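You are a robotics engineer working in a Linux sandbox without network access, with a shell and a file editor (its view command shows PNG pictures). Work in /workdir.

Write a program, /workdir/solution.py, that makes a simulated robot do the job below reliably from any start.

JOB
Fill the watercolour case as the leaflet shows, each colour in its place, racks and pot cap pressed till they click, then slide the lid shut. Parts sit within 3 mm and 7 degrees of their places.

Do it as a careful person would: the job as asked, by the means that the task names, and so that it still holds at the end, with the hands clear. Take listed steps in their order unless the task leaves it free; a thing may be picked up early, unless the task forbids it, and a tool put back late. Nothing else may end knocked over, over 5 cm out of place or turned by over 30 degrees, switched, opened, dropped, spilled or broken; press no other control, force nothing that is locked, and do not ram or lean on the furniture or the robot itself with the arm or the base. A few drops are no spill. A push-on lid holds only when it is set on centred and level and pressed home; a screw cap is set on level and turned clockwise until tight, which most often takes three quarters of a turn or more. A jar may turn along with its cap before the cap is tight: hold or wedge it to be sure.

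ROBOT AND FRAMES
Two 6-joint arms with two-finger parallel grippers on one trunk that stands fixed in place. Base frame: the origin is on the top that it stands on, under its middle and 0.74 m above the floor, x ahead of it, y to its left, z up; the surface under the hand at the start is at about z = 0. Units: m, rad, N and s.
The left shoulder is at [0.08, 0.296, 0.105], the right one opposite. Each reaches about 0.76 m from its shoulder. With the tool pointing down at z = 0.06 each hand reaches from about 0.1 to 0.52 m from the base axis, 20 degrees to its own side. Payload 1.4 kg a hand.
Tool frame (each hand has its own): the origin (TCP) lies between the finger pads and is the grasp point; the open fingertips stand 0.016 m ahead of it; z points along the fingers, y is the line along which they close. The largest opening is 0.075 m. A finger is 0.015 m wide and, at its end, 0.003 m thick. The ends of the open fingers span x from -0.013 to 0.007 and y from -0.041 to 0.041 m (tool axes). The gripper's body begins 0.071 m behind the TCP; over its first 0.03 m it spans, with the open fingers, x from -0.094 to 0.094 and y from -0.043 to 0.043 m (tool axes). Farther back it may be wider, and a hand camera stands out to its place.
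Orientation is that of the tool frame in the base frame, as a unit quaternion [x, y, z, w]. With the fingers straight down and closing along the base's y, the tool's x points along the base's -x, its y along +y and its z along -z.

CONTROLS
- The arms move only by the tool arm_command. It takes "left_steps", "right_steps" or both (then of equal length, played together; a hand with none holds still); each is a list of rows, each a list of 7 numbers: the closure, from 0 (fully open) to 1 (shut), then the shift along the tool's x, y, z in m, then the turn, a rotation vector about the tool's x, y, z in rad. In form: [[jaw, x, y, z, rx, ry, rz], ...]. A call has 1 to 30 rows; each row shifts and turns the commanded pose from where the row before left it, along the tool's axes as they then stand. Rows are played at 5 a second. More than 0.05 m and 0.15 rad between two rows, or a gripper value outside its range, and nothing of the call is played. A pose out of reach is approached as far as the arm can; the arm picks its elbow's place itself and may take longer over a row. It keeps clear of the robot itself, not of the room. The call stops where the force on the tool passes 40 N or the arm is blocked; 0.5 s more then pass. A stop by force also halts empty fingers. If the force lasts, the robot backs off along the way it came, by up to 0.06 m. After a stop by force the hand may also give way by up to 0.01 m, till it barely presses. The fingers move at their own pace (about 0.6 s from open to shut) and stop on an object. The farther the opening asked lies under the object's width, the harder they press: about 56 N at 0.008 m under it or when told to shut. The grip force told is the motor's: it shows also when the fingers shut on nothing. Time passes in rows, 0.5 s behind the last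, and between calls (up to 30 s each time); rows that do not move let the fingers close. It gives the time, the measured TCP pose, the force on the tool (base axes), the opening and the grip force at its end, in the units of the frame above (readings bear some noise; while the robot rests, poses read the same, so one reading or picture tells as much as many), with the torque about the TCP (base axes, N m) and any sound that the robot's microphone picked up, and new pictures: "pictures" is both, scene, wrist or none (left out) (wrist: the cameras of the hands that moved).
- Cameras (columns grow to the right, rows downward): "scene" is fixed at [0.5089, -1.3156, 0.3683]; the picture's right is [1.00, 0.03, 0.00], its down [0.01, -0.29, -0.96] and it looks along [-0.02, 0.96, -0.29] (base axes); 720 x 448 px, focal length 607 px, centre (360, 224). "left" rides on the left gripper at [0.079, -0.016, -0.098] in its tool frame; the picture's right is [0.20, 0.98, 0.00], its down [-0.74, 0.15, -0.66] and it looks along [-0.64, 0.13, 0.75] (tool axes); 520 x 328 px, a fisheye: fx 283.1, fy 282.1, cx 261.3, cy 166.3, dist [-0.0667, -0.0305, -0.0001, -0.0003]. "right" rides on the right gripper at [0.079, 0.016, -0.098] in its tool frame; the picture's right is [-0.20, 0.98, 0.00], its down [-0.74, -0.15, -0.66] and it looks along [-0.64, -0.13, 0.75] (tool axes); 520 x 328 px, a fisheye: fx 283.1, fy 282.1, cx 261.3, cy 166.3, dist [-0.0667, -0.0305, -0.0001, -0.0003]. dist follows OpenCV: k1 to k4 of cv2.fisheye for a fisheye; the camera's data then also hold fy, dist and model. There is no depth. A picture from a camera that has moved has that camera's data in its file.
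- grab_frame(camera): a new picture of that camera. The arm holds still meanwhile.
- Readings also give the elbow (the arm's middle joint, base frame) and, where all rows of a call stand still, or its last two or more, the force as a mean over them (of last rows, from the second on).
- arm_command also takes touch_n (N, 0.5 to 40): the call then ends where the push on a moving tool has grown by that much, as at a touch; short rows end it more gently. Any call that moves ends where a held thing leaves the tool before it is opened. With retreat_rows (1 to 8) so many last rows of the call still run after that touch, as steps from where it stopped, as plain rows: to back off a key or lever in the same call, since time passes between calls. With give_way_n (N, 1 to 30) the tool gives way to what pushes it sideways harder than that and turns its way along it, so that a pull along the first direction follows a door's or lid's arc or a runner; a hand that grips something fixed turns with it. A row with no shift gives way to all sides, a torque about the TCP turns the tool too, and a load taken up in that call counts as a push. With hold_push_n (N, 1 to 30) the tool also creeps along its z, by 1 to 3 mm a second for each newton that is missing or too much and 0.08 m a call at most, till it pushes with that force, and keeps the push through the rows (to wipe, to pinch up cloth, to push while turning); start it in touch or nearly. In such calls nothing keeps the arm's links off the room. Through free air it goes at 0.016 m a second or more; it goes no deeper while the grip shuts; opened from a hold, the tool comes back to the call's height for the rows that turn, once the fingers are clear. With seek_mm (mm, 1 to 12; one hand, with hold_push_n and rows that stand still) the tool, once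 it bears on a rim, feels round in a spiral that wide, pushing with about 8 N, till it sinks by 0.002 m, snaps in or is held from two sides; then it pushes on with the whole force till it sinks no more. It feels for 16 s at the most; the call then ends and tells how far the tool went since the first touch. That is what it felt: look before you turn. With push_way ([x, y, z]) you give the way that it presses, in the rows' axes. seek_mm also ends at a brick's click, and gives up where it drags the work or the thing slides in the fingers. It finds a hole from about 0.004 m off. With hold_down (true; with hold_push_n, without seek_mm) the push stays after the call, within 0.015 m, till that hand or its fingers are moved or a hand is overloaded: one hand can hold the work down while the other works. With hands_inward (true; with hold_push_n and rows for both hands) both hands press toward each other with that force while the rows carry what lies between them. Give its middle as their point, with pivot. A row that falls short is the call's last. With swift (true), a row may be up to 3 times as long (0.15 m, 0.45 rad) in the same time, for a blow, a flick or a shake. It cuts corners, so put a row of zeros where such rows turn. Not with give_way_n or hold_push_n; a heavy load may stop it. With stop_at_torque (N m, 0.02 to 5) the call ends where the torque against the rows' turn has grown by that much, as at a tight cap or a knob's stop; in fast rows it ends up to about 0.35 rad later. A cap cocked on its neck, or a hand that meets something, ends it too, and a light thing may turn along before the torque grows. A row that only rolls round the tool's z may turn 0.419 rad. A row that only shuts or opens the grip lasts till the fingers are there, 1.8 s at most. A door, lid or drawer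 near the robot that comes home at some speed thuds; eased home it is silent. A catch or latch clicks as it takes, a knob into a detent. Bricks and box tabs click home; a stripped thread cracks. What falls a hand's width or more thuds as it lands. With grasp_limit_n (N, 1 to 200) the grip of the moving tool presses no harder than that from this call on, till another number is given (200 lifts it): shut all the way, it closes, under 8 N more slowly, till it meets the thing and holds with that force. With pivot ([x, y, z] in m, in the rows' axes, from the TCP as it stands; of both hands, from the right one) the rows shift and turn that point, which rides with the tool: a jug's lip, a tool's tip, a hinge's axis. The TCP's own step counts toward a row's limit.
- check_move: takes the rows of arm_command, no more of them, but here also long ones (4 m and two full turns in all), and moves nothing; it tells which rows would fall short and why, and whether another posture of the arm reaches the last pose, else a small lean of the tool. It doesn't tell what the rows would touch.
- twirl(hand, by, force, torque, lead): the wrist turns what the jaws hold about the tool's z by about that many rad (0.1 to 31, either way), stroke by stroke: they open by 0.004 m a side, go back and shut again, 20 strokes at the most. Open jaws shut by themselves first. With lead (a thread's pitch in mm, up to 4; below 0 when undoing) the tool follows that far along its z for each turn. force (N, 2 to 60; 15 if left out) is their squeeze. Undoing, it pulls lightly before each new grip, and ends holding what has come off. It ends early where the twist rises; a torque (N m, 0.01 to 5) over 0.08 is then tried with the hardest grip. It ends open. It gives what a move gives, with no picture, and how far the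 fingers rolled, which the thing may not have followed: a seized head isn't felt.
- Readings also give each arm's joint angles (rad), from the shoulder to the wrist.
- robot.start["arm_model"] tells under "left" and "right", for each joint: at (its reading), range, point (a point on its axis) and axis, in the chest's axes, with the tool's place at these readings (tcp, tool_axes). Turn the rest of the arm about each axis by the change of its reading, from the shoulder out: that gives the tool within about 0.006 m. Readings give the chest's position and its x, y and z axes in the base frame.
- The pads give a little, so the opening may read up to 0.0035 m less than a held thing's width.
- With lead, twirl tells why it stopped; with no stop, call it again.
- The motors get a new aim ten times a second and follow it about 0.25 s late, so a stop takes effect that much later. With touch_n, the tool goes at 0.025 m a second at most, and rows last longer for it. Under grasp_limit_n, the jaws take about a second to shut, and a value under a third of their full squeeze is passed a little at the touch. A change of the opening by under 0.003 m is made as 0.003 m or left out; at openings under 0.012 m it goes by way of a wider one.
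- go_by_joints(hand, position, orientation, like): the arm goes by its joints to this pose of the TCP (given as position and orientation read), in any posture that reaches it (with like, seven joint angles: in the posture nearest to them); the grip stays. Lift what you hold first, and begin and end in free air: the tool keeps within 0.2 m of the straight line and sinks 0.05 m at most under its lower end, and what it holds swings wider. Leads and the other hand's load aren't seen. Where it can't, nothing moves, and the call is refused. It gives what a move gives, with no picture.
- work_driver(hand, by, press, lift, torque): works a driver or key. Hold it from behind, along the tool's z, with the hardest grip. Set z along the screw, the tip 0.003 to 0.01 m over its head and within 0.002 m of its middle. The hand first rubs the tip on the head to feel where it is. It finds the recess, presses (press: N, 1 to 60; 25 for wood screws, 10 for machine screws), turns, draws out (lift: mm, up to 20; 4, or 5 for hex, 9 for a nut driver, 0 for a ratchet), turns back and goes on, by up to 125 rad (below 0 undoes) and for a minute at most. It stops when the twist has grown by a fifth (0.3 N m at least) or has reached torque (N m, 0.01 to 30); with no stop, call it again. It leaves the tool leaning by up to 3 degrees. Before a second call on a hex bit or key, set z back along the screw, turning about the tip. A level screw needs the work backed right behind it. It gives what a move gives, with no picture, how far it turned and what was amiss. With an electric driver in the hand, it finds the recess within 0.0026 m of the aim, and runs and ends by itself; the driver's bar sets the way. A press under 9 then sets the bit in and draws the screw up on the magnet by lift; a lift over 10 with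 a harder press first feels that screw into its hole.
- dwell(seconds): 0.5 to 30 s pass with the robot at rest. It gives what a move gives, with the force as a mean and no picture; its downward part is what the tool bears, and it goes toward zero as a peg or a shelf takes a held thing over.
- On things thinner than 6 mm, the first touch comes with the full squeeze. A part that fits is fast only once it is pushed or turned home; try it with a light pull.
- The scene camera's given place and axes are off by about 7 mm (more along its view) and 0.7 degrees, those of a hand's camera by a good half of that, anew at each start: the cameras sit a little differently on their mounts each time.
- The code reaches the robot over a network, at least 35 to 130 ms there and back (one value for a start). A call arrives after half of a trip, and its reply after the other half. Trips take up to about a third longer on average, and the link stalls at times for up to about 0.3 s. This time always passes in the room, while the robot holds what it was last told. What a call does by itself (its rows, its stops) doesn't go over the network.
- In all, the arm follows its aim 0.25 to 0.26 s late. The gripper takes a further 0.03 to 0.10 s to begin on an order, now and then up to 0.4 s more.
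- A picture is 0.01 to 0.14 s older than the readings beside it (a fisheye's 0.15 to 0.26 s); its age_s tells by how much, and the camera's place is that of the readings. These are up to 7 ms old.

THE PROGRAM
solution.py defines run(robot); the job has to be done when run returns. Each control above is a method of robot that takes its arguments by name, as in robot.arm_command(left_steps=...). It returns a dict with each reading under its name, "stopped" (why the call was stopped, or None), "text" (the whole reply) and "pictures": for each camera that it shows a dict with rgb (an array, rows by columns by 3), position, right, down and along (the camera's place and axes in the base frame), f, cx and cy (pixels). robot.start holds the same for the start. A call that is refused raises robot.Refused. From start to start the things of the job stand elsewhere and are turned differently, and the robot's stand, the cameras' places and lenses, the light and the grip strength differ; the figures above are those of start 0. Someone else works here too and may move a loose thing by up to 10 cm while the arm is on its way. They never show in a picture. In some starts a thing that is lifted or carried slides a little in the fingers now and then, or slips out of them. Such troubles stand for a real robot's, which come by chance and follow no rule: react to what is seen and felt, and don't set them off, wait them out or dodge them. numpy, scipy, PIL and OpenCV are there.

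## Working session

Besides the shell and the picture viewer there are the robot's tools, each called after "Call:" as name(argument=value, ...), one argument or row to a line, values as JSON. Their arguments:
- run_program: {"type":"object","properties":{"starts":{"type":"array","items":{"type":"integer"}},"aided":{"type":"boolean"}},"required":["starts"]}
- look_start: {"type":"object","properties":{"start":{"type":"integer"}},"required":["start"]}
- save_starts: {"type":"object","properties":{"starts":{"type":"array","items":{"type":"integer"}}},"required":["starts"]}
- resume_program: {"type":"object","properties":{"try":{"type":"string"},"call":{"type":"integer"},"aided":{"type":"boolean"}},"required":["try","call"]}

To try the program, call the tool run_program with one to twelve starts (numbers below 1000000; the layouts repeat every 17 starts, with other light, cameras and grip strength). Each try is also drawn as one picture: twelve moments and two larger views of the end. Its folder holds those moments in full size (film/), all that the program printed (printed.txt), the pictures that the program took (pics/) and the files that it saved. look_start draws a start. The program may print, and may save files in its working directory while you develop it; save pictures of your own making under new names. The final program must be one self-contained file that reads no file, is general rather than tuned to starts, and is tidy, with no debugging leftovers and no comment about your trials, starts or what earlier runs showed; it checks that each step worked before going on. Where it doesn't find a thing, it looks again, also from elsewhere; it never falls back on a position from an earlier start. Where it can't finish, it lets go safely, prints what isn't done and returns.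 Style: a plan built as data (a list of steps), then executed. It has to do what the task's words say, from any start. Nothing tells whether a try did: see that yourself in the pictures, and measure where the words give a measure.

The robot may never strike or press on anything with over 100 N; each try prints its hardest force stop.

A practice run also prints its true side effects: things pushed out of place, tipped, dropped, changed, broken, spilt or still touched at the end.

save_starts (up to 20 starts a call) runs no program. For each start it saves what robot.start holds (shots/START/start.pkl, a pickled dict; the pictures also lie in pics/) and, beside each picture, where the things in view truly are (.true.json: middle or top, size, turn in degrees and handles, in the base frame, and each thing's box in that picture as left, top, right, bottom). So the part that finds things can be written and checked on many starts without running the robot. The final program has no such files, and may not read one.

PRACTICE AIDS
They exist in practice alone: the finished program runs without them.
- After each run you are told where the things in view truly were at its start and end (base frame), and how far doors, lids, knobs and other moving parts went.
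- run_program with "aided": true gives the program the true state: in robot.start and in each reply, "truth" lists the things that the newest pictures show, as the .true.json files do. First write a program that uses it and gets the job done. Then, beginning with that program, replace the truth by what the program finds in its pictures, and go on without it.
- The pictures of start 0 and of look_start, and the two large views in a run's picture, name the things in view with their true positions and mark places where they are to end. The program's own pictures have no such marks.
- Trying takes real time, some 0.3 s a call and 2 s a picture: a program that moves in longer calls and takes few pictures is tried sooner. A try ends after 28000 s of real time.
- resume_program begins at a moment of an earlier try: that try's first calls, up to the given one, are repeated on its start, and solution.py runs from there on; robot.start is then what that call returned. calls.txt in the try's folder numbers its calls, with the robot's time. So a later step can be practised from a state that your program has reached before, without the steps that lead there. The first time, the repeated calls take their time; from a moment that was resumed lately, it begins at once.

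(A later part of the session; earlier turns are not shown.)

```bash
cd /workdir && ls && wc -l src/*.py && cat build.sh && cat dev.py && cat x4.py
```

```text
bak
base.py
build.sh
cal.pkl
cal0.pkl
cal1.pkl
cal10.pkl
cal11.pkl
cal12.pkl
cal13.pkl
cal14.pkl
cal15.pkl
cal16.pkl
cal2.pkl
cal3.pkl
cal4.pkl
cal5.pkl
cal6.pkl
cal7.pkl
cal8.pkl
cal9.pkl
chk2.pkl
chk3.pkl
dbg.py
dbg2.py
dev.py
dl.py
ex6.py
fake.py
fr.pkl
fr0.pkl
fr17.pkl
fr34.pkl
holds.pkl
lib.py
lst.py
mp.py
o1
o2
old
pics
room0.pkl
room1.pkl
room10.pkl
room11.pkl
room12.pkl
room13.pkl
room14.pkl
room15.pkl
room16.pkl
room2.pkl
room3.pkl
room4.pkl
room5.pkl
room6.pkl
room7.pkl
room8.pkl
room9.pkl
runs
shots
solution.py
src
start0
survey.pkl
t10.py
t15.py
t18.py
t19.py
t20.py
t21.py
t22.py
t23.py
t24.py
t25.py
t26.py
t27.py
t28.py
t29.py
t30.py
t31.py
t32.py
t33.py
t34.py
t35.py
t36.py
t37.py
t38.py
t39.py
t40.py
t41.py
t42.py
t43.py
t7.py
vw.py
x1.py
x10.py
x11.py
x12.py
x13.py
x2.py
x3.py
x4.py
x5.py
x6.py
x7.py
x8.py
x9.py
  236 src/a_geometry.py
  426 src/b_vision.py
  127 src/c_scene.py
  180 src/d_arm.py
   92 src/e_calibration.py
  140 src/f_parts.py
  155 src/g_room.py
   91 src/h_survey.py
  105 src/i_find.py
  143 src/j_grasps.py
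  322 src/k_worker.py
   13 src/l_plan.py
 2030 total
#!/bin/bash
# build.sh [extra files]: lib.py = all of src; solution.py = src + extras
cd /workdir; cat src/*.py > lib.py; cat src/*.py "$@" > solution.py


# ================================================================ development harness
import pickle, io, glob as _glob, traceback, time as _time
np.set_printoptions(precision=1, suppress=True, linewidth=200)
QUIET = False
class Spy:
    def __init__(s, robot, count=0):
        s.robot, s.count, s.log, s.start, s.Refused, s.views = robot, count, [], robot.start, robot.Refused, []
    def __getattr__(s, name):
        def call(**k):
            s.count += 1
            r = getattr(s.robot, name)(**k)
            s.log.append((s.count, name, {a: b for a, b in k.items() if 'steps' not in a}, {a: b for a, b in r.items() if a != 'pictures'}))
            extra = [l for l in r['text'].split('\n') if not l.startswith(('left_', 'right_', 'chest', 'clock')) and 'joints allow' not in l]
            if name != 'grab_frame' and extra: note('  >>', ' | '.join(extra)[:300])
            return r
        return call
SPY = None
LINES = []
def note(*items):
    def show(x):
        if isinstance(x, np.ndarray) and x.shape == (6,): return '[%.1f %.1f %.1f | %.1f %.1f %.1f]' % (*(x[:3] / MM), *(x[3:] / DEG))
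        return str(x)
    line = ' '.join([str(SPY.count if SPY else '')] + [show(x) for x in items])
    LINES.append(line)
    if not QUIET: print(line)
def _shared():
    out = {n: v for n, v in globals().items() if isinstance(v, (type, Kind, type(note))) and getattr(v, '__module__', None) == note.__module__}
    out['SPY'] = SPY
    return out
def dump(obj, path):
    names = {id(v): n for n, v in _shared().items() if v is not None}
    class P(pickle.Pickler):
        def persistent_id(s, o): return names.get(id(o))
    with open(path, 'wb') as f: P(f).dump(obj)
def undump(path):
    class U(pickle.Unpickler):
        def persistent_load(s, n): return globals()[n]
    with open(path, 'rb') as f: return U(f).load()
def checkpoint(w, name):
    dump((SPY.count, w), f'ck_{name}.pkl'); note('CHECKPOINT', name)
_look = Room.look
def _spied_look(room, arm):
    v = _look(room, arm)
    if SPY is not None and room.case is not None:
        SPY.views.append(dict(call=SPY.count, rgb=v.rgb, T=v.T, tool=v.tool, gap=v.gap, arm=arm.name, blocked=np.packbits(v.blocked), gain=v.gain, focal=v.focal, centre=v.centre, dist=v.dist,
                              case=room.case.T, parts=[(p.kind.name, p.T, p.colour) for p in room.parts], hold=arm.hold, held=arm.held and arm.held.kind.name))
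    return v
Room.look = _spied_look
def run(robot):
    global SPY
    SPY = Spy(robot)
    try:
        if RESUME:
            SPY.count, w = undump(_glob.glob('/workdir/runs/%s*/ck_%s.pkl' % RESUME)[0])
        else:
            w = Worker(SPY)
        experiment(w)
    except Exception:
        print(" | ".join(l.strip() for l in traceback.format_exc(limit=-4).split("\n")[1:] if "~" not in l and "^" not in l)[-600:])
    finally:
        pickle.dump(dict(log=SPY.log, views=SPY.views), open('log.pkl', 'wb')); open('notes.txt', 'w').write('\n'.join(LINES) + '\n')
def pick(w, name, colour=None, k=0):
    return [p for p in w.room.parts if p.kind.name == name and (colour is None or p.colour == colour)][k]
def truth(name, near=None):
    """the true place of a thing in the case's frame (mm), from the latest reply that lists both"""
    L = [e[3]['truth'] for e in SPY.log if e[3].get('truth')]
    if not L: return None
    cases = [t for l in L for t in l if t['name'] == 'watercolour case']
    if not cases: return None
    C = flat(*cases[-1]['centre'][:2], cases[-1]['yaw'] * DEG)
    out = [(apply(inv(C), np.array(t['centre'])) / MM, wrap(t['yaw'] - cases[-1]['yaw'], 180), t['tilt']) for t in L[-1] if name in t['name']]
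    if near is not None: out = sorted(out, key=lambda o: norm(o[0][:2] - np.array(near)[:2]))[:1]
    return ' '.join('T(%.1f %.1f %.1f y%d t%d)' % (*(o[0] - (0 if near is None else np.array(near))), o[1], o[2]) for o in out)
RESUME = ('032', 's14')
def experiment(w):
    global QUIET
    QUIET = True
    if not RESUME: w.survey(); w.use(w.hands[0])
    for k, step in list(enumerate(PLAN))[int(RESUME[1][1:]) if RESUME else 0:]:
        checkpoint(w, 's%d' % k)
        w.install(step)
    checkpoint(w, 's17')
```

```bash
cd /workdir && cat src/k_worker.py src/l_plan.py
```

```text
# ---------------------------------------------------------------- handling

GRIP_FORCES = {"pan": 30, "rack": 40, "well": 20, "pot": 20, "cap": 20, "brush": 25, "lid": 56}
IN_HAND_DOUBT = np.diag([0.0015, 0.0007, 0.0015, 0.01, 0.05, 0.01]) ** 2
NUDGE_HEIGHT = 0.030
TIP = MM * np.array([[-6, 0, 16], [7, 0, 16]])


@dataclass
class Step:
    name: str
    kind: Kind
    way: str                # the Worker's method that leads the part in
    seat: tuple             # in the case, in mm
    rim: float = 0.0        # how far over the seat the edge lies that the part has to pass, in mm
    colour: str = None
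    click: tuple = None     # where on the part to press it home, in mm

    @property
    def T(self):
        return pose(MM * np.array(self.seat))


def entries(step):
    """The ways to lead a part into its seat with one corner first, each as poses in the case, and what each is worth.

    The tilted part comes down beside its place till it touches, sweeps level till its low corner
    meets the seat's corner, and sinks. The last pose is the one that the corner then has.
    """
    kind, dip = step.kind, min(step.rim + 0.3, 3.8)
    ways, worths = [], []
    for angle, offset in zip(*combinations(np.arange(8) * np.pi / 4 if kind.round else np.arange(1, 8, 2) * np.pi / 4, (-4.5, -2))):
        side = np.array([np.cos(angle), np.sin(angle), 0])
        corner = kind.half * (side if kind.round else np.round(side))
        drop = np.cross(UP, corner / kind.half ** 2) * MM * dip * (1 if kind.round else 0.54)
        along = side * (-1 if kind is CAP_KIND else 1)
        stations = ((offset, 22, 1), (offset, 4, 1), (offset, -dip - 2, 1), (2, -dip - 2, 1), (5, -dip - 3.5, 1),
                    (4, -dip - 5, 1), (1, -dip - 4.5, 0), (0, -dip, 1))
        ways.append([step.T @ pose(corner + MM * (a * along + (step.rim + z) * UP)) @ rot(lean * drop) @ pose(-corner)
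                     for a, z, lean in stations])
        worths.append(-0.0008 * offset)
    return np.array(ways), np.array(worths)


def close_fit(view, kind, wire, T, doubt, reaches, **options):
    """A fit in one close picture, which tells a small part's distance only roughly."""
    ray = np.r_[unit(apply(T, kind.middle) - view.eye), 0, 0, 0]
    noise = np.outer(ray, ray) * (0.00003 / kind.half.max()) ** 2
    found = fit(view, wire, T, doubt + noise, reaches, paint_at(view, kind, T), **options)
    found.T = nudge(T, doubt @ np.linalg.solve(doubt + noise, between(T, found.T)))
    return found


class Worker:
    def __init__(self, robot):
        self.robot, self.arms = robot, [Arm(robot, "left"), Arm(robot, "right")]
        self.room, self.hands, self.busy = None, [], None

    def survey(self):
        view = View(self.robot.start["pictures"]["scene"])
        view.balance(grey_gain(view.rgb, ~view.blocked))
        view.blocked |= view.cover_balls(np.vstack([arm.balls() for arm in self.arms] + [MAST_BALLS]))
        bench = find_bench(view)
        room = self.room = Room(self.arms, bench)
        points = bench_points(room)

        def away(arm):
            return norm(arm.root[:2] - apply(bench, (-0.25, 0, 0))[:2])

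        main, second = sorted(self.arms, key=away)
        for arm in self.arms:
            arm.sync()
        self.hands, self.busy = [main], second
        self.use(main)
        views = scan(room, main, points, 5, (0, FULL_GAP, 0.03))
        if away(second) < 0.6:
            self.hands.append(second)
            self.use(second)
            own, others = (norm(points[:, :2] - arm.root[:2]) for arm in (second, main))
            views += scan(room, second, points[own < np.clip(others + 0.15, 0.35, away(second) + 0.05)], 14, (0, FULL_GAP, 0.03))
        calibrate(room, views)
        hulls = [apply(room.case.T, MM * box_corners(*upright(CASE_LENGTH, CASE_WIDTH, CASE_HEIGHT))),
                 apply(room.leaflet, MM * leaflet_corners())]
        find_parts(room, [view.without(hulls) for view in views], points)

    def use(self, arm):
        if self.busy is not arm:
            self.room.park(self.busy)
            self.busy = arm

    def go(self, arm, tool):
        """Travel to a pose of the tool and take a picture there."""
        self.use(arm)
        self.room.travel(arm, inverse(arm.root, tool), still=2)
        return self.room.look(arm)

    def spot(self, part, view, reach=0.01, height=0.0015):
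        """Fit a part that should lie at rest in a picture; height is the doubt in that."""
        kind, room = part.kind, self.room
        view = view.without([apply(other.T, other.kind.corners) for other in room.parts
                             if other is not part and other.seat is not None and other.kind is PAN_KIND])
        size = kind.half.max()
        T = sweep(view, kind.wire, part.T, reach, 0 if kind.round and part.T[2, 2] > 0.9 else reach / 3 / size / DEG, size)
        guesses = [T]
        for grow in (0.003, -0.003) * (reach > 0.005):
            rest = room.settled(kind, levelled(T), grow)
            if all(norm(between(guess, rest)[3:]) > 0.08 for guess in guesses):
                guesses.append(rest)
        fits = [close_fit(view, kind, kind.wire, guess, np.diag([0.003, 0.003, height, lean, lean, 0.05]) ** 2, (6, 4, 2.5))
                for guess in guesses for lean in [0.004 + 0.1 * norm(between(guess, levelled(guess))[3:])]]
        found = max(fits, key=lambda found: found.score + 0.03 * (found is fits[0]))
        note("spot", part.kind.name, part.colour, ["%.2f" % f.score for f in fits], between(part.T, found.T))
        if found.score < 0.4:
            raise Trouble(f"the {part.kind.name} is not where it was")
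        part.T = found.T

    def spot_held(self, arm, view):
        kind, T, turn = arm.held.kind, view.tool @ arm.hold, both_parts(view.tool)
        found = close_fit(view, kind, kind.upper_wire, T, turn @ IN_HAND_DOUBT @ turn.T, (12, 8, 5, 3, 2),
                          blocked=view.off_lens if kind is PAN_KIND else None,
                          hidden=lambda points, eye: behind(*(apply(inv(self.room.case.T), p) for p in (points, eye)), CASE_WALLS[:4]))
        note("held score %.2f n %d" % (found.score, found.count), between(arm.hold, inv(view.tool) @ found.T))
        arm.hold, arm.held.T = inv(view.tool) @ found.T, found.T

    def spot_case(self, view):
        """The case's pose as a picture has it."""
        room = self.room
        racks = [part for part in room.parts if part.kind is RACK_KIND and part.seat is not None]
        view = view.without([apply(part.T, part.kind.corners) for part in room.parts if part not in racks])

        def wire(eye, up):
            tops = np.vstack([RACK_TOP[:0]] + [RACK_TOP + np.r_[rack.seat[:3, 3], 0, 0, 0, 0] for rack in racks])
            return np.vstack([case_wire(eye), tops[~behind(tops[:, :3], eye, CASE_WALLS)]])

        found = max((fit(view, wire, T, (0.003, 0.003, 0.003, 0.01, 0.01, 0.02), (6, 4, 2.5))
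                     for T in (room.case.T, sweep(view, wire, room.case.T, 0.01, 3, 0.1))), key=lambda found: found.score)
        note("case score %.2f n %d" % (found.score, found.count), between(room.case.T, found.T))
        if found.score < 0.5:
            raise Trouble("the case is not where it was")
        room.case.T = level(found.T)
        for part in room.parts:
            if part.seat is not None:
                part.T = room.case.T @ part.seat
        return found.T

    def feel(self, arm, part, grasp):
        """Touch the ground on both sides of a part, which tells its height better than pictures; False if it is too low."""
        room, tips = self.room, np.vstack([TIP + (0, side * (grasp.opening / 2 + 0.001), 0) for side in (1, -1)])

        def heights(tool):
            return np.array([(apply(tool, tips)[:, 2] - room.ground(apply(tool, tips), grow=grow)).min() for grow in (0.003, -0.003)])

        wanted, rest = part.T @ grasp.T, room.settled(part.kind, levelled(part.T))
        error = part.middle[2] - apply(rest, part.kind.middle)[2]
        if abs(error) > 0.007 or heights(wanted)[1] - error > 0.016:
            return False
        arm.glide(hover(wanted, 0.012), wanted, shift(z=error - heights(wanted)[1] - 0.006) @ wanted, still=2)
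        felt = min(heights(arm.tool), key=lambda height: abs(height - error))
        note("feel: seen %.1f felt" % (error / MM), heights(arm.tool) / MM, arm.force)
        if abs(felt - error) < 0.005:
            ray = unit(part.middle - apply(hover(wanted), arm.mount[:3, 3]))
            part.T = pose((felt - error) * ray / ray[2]) @ part.T
        return True

    def take(self, part, move):
        arm, grasp = move.arm, move.grasp
        arm.opening, part.T = grasp.opening, move.start
        self.spot(part, self.go(arm, hover(part.T @ grasp.T)))
        felt = self.feel(arm, part, grasp)
        if not felt:
            arm.glide(hover(part.T @ grasp.T, 0.012), part.T @ grasp.T, still=2)
        self.spot(part, self.room.look(arm), 0.004, 0.0004 if felt else 0.0015)
        wanted = part.T @ grasp.T
        for attempt in range(7):
            miss = apply(inv(wanted) @ arm.tool, PAD) - PAD
            note("miss", between(np.eye(4), inv(wanted) @ arm.tool))
            if np.all(np.abs(miss) < np.array([0.002, 0.003, 0.001]) * (1 + attempt / 5)):
                break
            arm.glide(*[hover(wanted, 0.01)] * (attempt > 0), wanted, pace=0.008)
        else:
            raise Trouble(f"the hand did not get to the {part.kind.name}")
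        arm.grip(0, grasp_limit_n=GRIP_FORCES[part.kind.name])
        miss = apply(inv(wanted) @ arm.tool, PAD) - PAD
        note("gap %.1f" % (arm.gap / MM), arm.reply[arm.name + "_grip_force"], miss / MM)
        if not -0.005 < arm.gap - grasp.width < 0.003:
            raise Trouble(f"the {part.kind.name} was not gripped")
        arm.held, arm.hold = part, pose(-miss * (1, 0, 1)) @ inv(grasp.shut)
        arm.glide(hover(arm.tool), pace=0.02)

    def let_go(self, arm, opening):
        arm.push(0 * UP, still=1)
        arm.held.T, arm.held = arm.tool @ arm.hold, None
        arm.grip(opening)

    def draw_back(self, arm):
        arm.glide(hover(arm.tool, 0.015), hover(arm.tool), still=2)
        return self.room.look(arm)

    def put(self, part, move):
        arm = move.arm
        self.spot_held(arm, self.go(arm, hover(move.end @ inv(arm.hold))))
        wanted = move.end @ inv(arm.hold)
        arm.glide(hover(wanted, 0.012), shift(z=-0.002) @ wanted, pace=0.008)
        note("put", between(wanted, arm.tool))
        self.let_go(arm, move.grasp.opening)
        part.T = level(part.T @ inv(move.end) @ level(move.end)) @ inv(level(move.end)) @ move.end
        self.spot(part, self.draw_back(arm))

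    def tilt_in(self, arm, step, move, view):
        """Lead a rack or pan into its seat with one corner first."""
        room, part = self.room, arm.held
        equal = inv(room.case.T @ step.T) @ move.end
        for _ in range(4):
            self.spot_held(arm, view)
            case = self.spot_case(view)
            ways, worths = entries(step)
            ways = case @ ways @ equal @ inv(arm.hold)
            load = np.c_[apply(arm.hold, part.kind.rim), np.zeros(len(part.kind.rim))]
            boxes = [box for box in room.boxes([part]) if (box[0][2, 3] + MM * box[2][2]) > MM * (step.seat[2] + step.rim + 1.5)]
            q = inverse(arm.root, ways)
            gaps = [room.clearance(arm, q[:, [0, 1, 2, -1]], arm.gap, None, boxes).min(1) + 0.002,
                    room.low_gap(placed(ways[:, :3], load), boxes).min(1) - 0.0015]
            gaps = np.where(arm.slack(q).min(1) > 0, np.min(gaps, 0), -1)
            best = (np.minimum(gaps, 0.004) + 0.1 * gaps + worths).argmax()
            note("ways", best, (gaps / MM).round(1).tolist())
            way = ways[best, :-1]
            arm.glide(*way[:2], still=0)
            arm.glide(way[2], pace=0.006)
            arm.glide(*shift(z=between(way[2], arm.tool)[2] + 0.0003) @ way[3:5], pace=0.005)
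            arm.glide(*way[5:], pace=0.008, still=2)
            view = room.look(arm)
            self.spot_held(arm, view)
            off = between(np.eye(4), inv(self.spot_case(view) @ step.T) @ view.tool @ arm.hold @ inv(equal))
            note("OFF", off, arm.force)
            if norm(off[:2]) < 0.0025 and off[2] < MM * max(step.rim - 2, 2):
                return self.let_go(arm, move.grasp.width + 0.011)
            arm.glide(hover(arm.tool), still=2)
            view = room.look(arm)
        raise Trouble(f"the {step.name} would not go in")

    def nudge_in(self, arm, step, move, view):
        """Set a round part down a little beside its seat, where it tips in, and sweep it home with one finger."""
        room, opening = self.room, move.grasp.width + 0.008
        self.spot_held(arm, view)
        case = self.spot_case(view)
        tool = case @ inv(room.case.T) @ move.end @ inv(move.grasp.shut)
        bottom = tool @ arm.hold
        lowest = np.r_[bottom[:2, 3], apply(bottom, step.kind.rim)[:, 2].min()]
        down = pose(apply(case @ step.T, MM * step.rim * UP) - lowest) @ tool
        level_with = shift(z=apply(case, NUDGE_HEIGHT * UP)[2] - apply(down, TIP)[:, 2].min()) @ down
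        sweeps = np.array([[pose(a * sign * tool[:3, 1]) @ T for a, T in ((-0.003, down), (-0.003, level_with), (0.0085, level_with))]
                           for sign in (1, -1)])
        boxes = room.boxes([arm.held] + [part for part in room.parts if part.kind is POT_KIND and step.kind is CAP_KIND])
        gaps = room.clearance(arm, inverse(arm.root, sweeps), opening, None, boxes).min(1)
        note("sweeps", gaps / MM)
        down, start, end = sweeps[gaps.argmax()]
        arm.glide(hover(down, 0.025), shift(z=0.008) @ down, shift(z=-0.003) @ down, pace=0.008, still=2)
        note("down", between(down, arm.tool), truth(step.kind.name, np.array(step.seat) + step.kind.middle / MM))
        self.let_go(arm, opening)
        note("open", truth(step.kind.name, np.array(step.seat) + step.kind.middle / MM))
        arm.glide(start, end, shift(z=0.003) @ level_with, pace=0.005)

    def lay_in(self, arm, step, move, view):
        """Lower the brush past the end wall, then into its forks."""
        room = self.room
        equal = inv(room.case.T @ step.T) @ move.end
        for x, z in ((0.006, 0.013), (0.0005, -0.002)):
            self.spot_held(arm, view)
            seat = self.spot_case(view) @ step.T
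            arm.glide(*(seat @ shift(x, 0, z + up) @ equal @ inv(arm.hold) for up in (0.01, 0)), pace=0.006, still=2)
            view = room.look(arm)
            note("lay", truth("brush", step.seat), arm.force)
        self.let_go(arm, move.grasp.width + 0.005)

    def insert(self, part, move, step):
        arm, room = move.arm, self.room
        equal = inv(room.case.T @ step.T) @ move.end
        getattr(self, step.way)(arm, step, move, self.go(arm, hover(move.end @ inv(arm.hold))))
        view = self.draw_back(arm)
        case = self.spot_case(view)
        part.T = case @ step.T @ equal
        found = close_fit(view, part.kind, part.kind.upper_wire, part.T, np.diag([0.002, 0.002, 0.001, 0.05, 0.05, 0.05]) ** 2, (6, 4, 2.5))
        note("SEATED %.2f" % found.score, between(np.eye(4), inv(case @ step.T) @ found.T @ inv(equal)), truth(part.kind.name, np.array(step.seat) + part.kind.middle / MM))
        part.seat = step.T @ equal
        if step.click:
            self.press(arm, apply(case @ step.T, MM * np.array(step.click)))
            note("PRESSED", truth(part.kind.name, np.array(step.seat) + part.kind.middle / MM))

    def press(self, arm, point):
        """Press on a point with the shut fingers till it clicks."""
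        arm.grip(0)
        tips = apply(arm.tool, TIP)
        lowest = np.average(tips, 0, np.exp((tips[:, 2].min() - tips[:, 2]) / 0.002))
        touch = pose(point - lowest) @ arm.tool
        arm.glide(hover(touch, 0.012), shift(z=-0.001) @ touch)
        heard = []
        for force in (6, 12, 17, 22, 28):
            arm.push(-force * UP, pace=0.01, still=2)
            note("press", force, between(touch, arm.tool), arm.force)
            heard.append(arm.reply.get("heard"))
            if "snap" in heard:
                break
        arm.glide(hover(touch), still=2)

    def install(self, step):
        room = self.room
        part = min((part for part in room.parts if part.kind is step.kind and part.seat is None and part.colour == step.colour),
                   key=lambda part: norm(part.middle - apply(room.case.T, step.T[:3, 3])))
        while part.seat is None:
            beneath = [other for other in room.parts if other.seat is not None and other.kind in (RACK_KIND, POT_KIND)
                       and norm((other.seat - step.T)[:2, 3]) < other.kind.half.max()]
            move = first_move(room, self.hands, part, room.case.T @ step.T, beneath)
            if move is None:
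                raise Trouble(f"the {step.name} is out of reach")
            note("==", step.name, move.arm.name, move.last)
            self.take(part, move)
            if move.last:
                self.insert(part, move, step)
            else:
                self.put(part, move)


# ---------------------------------------------------------------- the job, in the leaflet's order

PLAN = [
    *(Step("rack", RACK_KIND, "tilt_in", (*seat, 11), 2, click=(CELL_PITCH / 2, 0, RACK[2])) for seat in RACK_SEATS),
    *(Step(colour + " pan", PAN_KIND, "tilt_in", (RACK_SEATS[k // 5][0] + CELL_PITCH * (k % 5 - 2), RACK_SEATS[k // 5][1], 14), 7, colour)
      for k, colour in enumerate(PAINTS)),
    *(Step("well", WELL_KIND, "nudge_in", (*seat, 12.4), 6) for seat in WELL_SEATS),
    Step("pot", POT_KIND, "nudge_in", (*POT_SEAT, 12.4), 6),
    Step("cap", CAP_KIND, "nudge_in", (*POT_SEAT, 29.4), 7, click=(0, 0, CAP[1])),
    Step("brush", BRUSH_KIND, "lay_in", (-41.3, 0, 33), 4),
]
```

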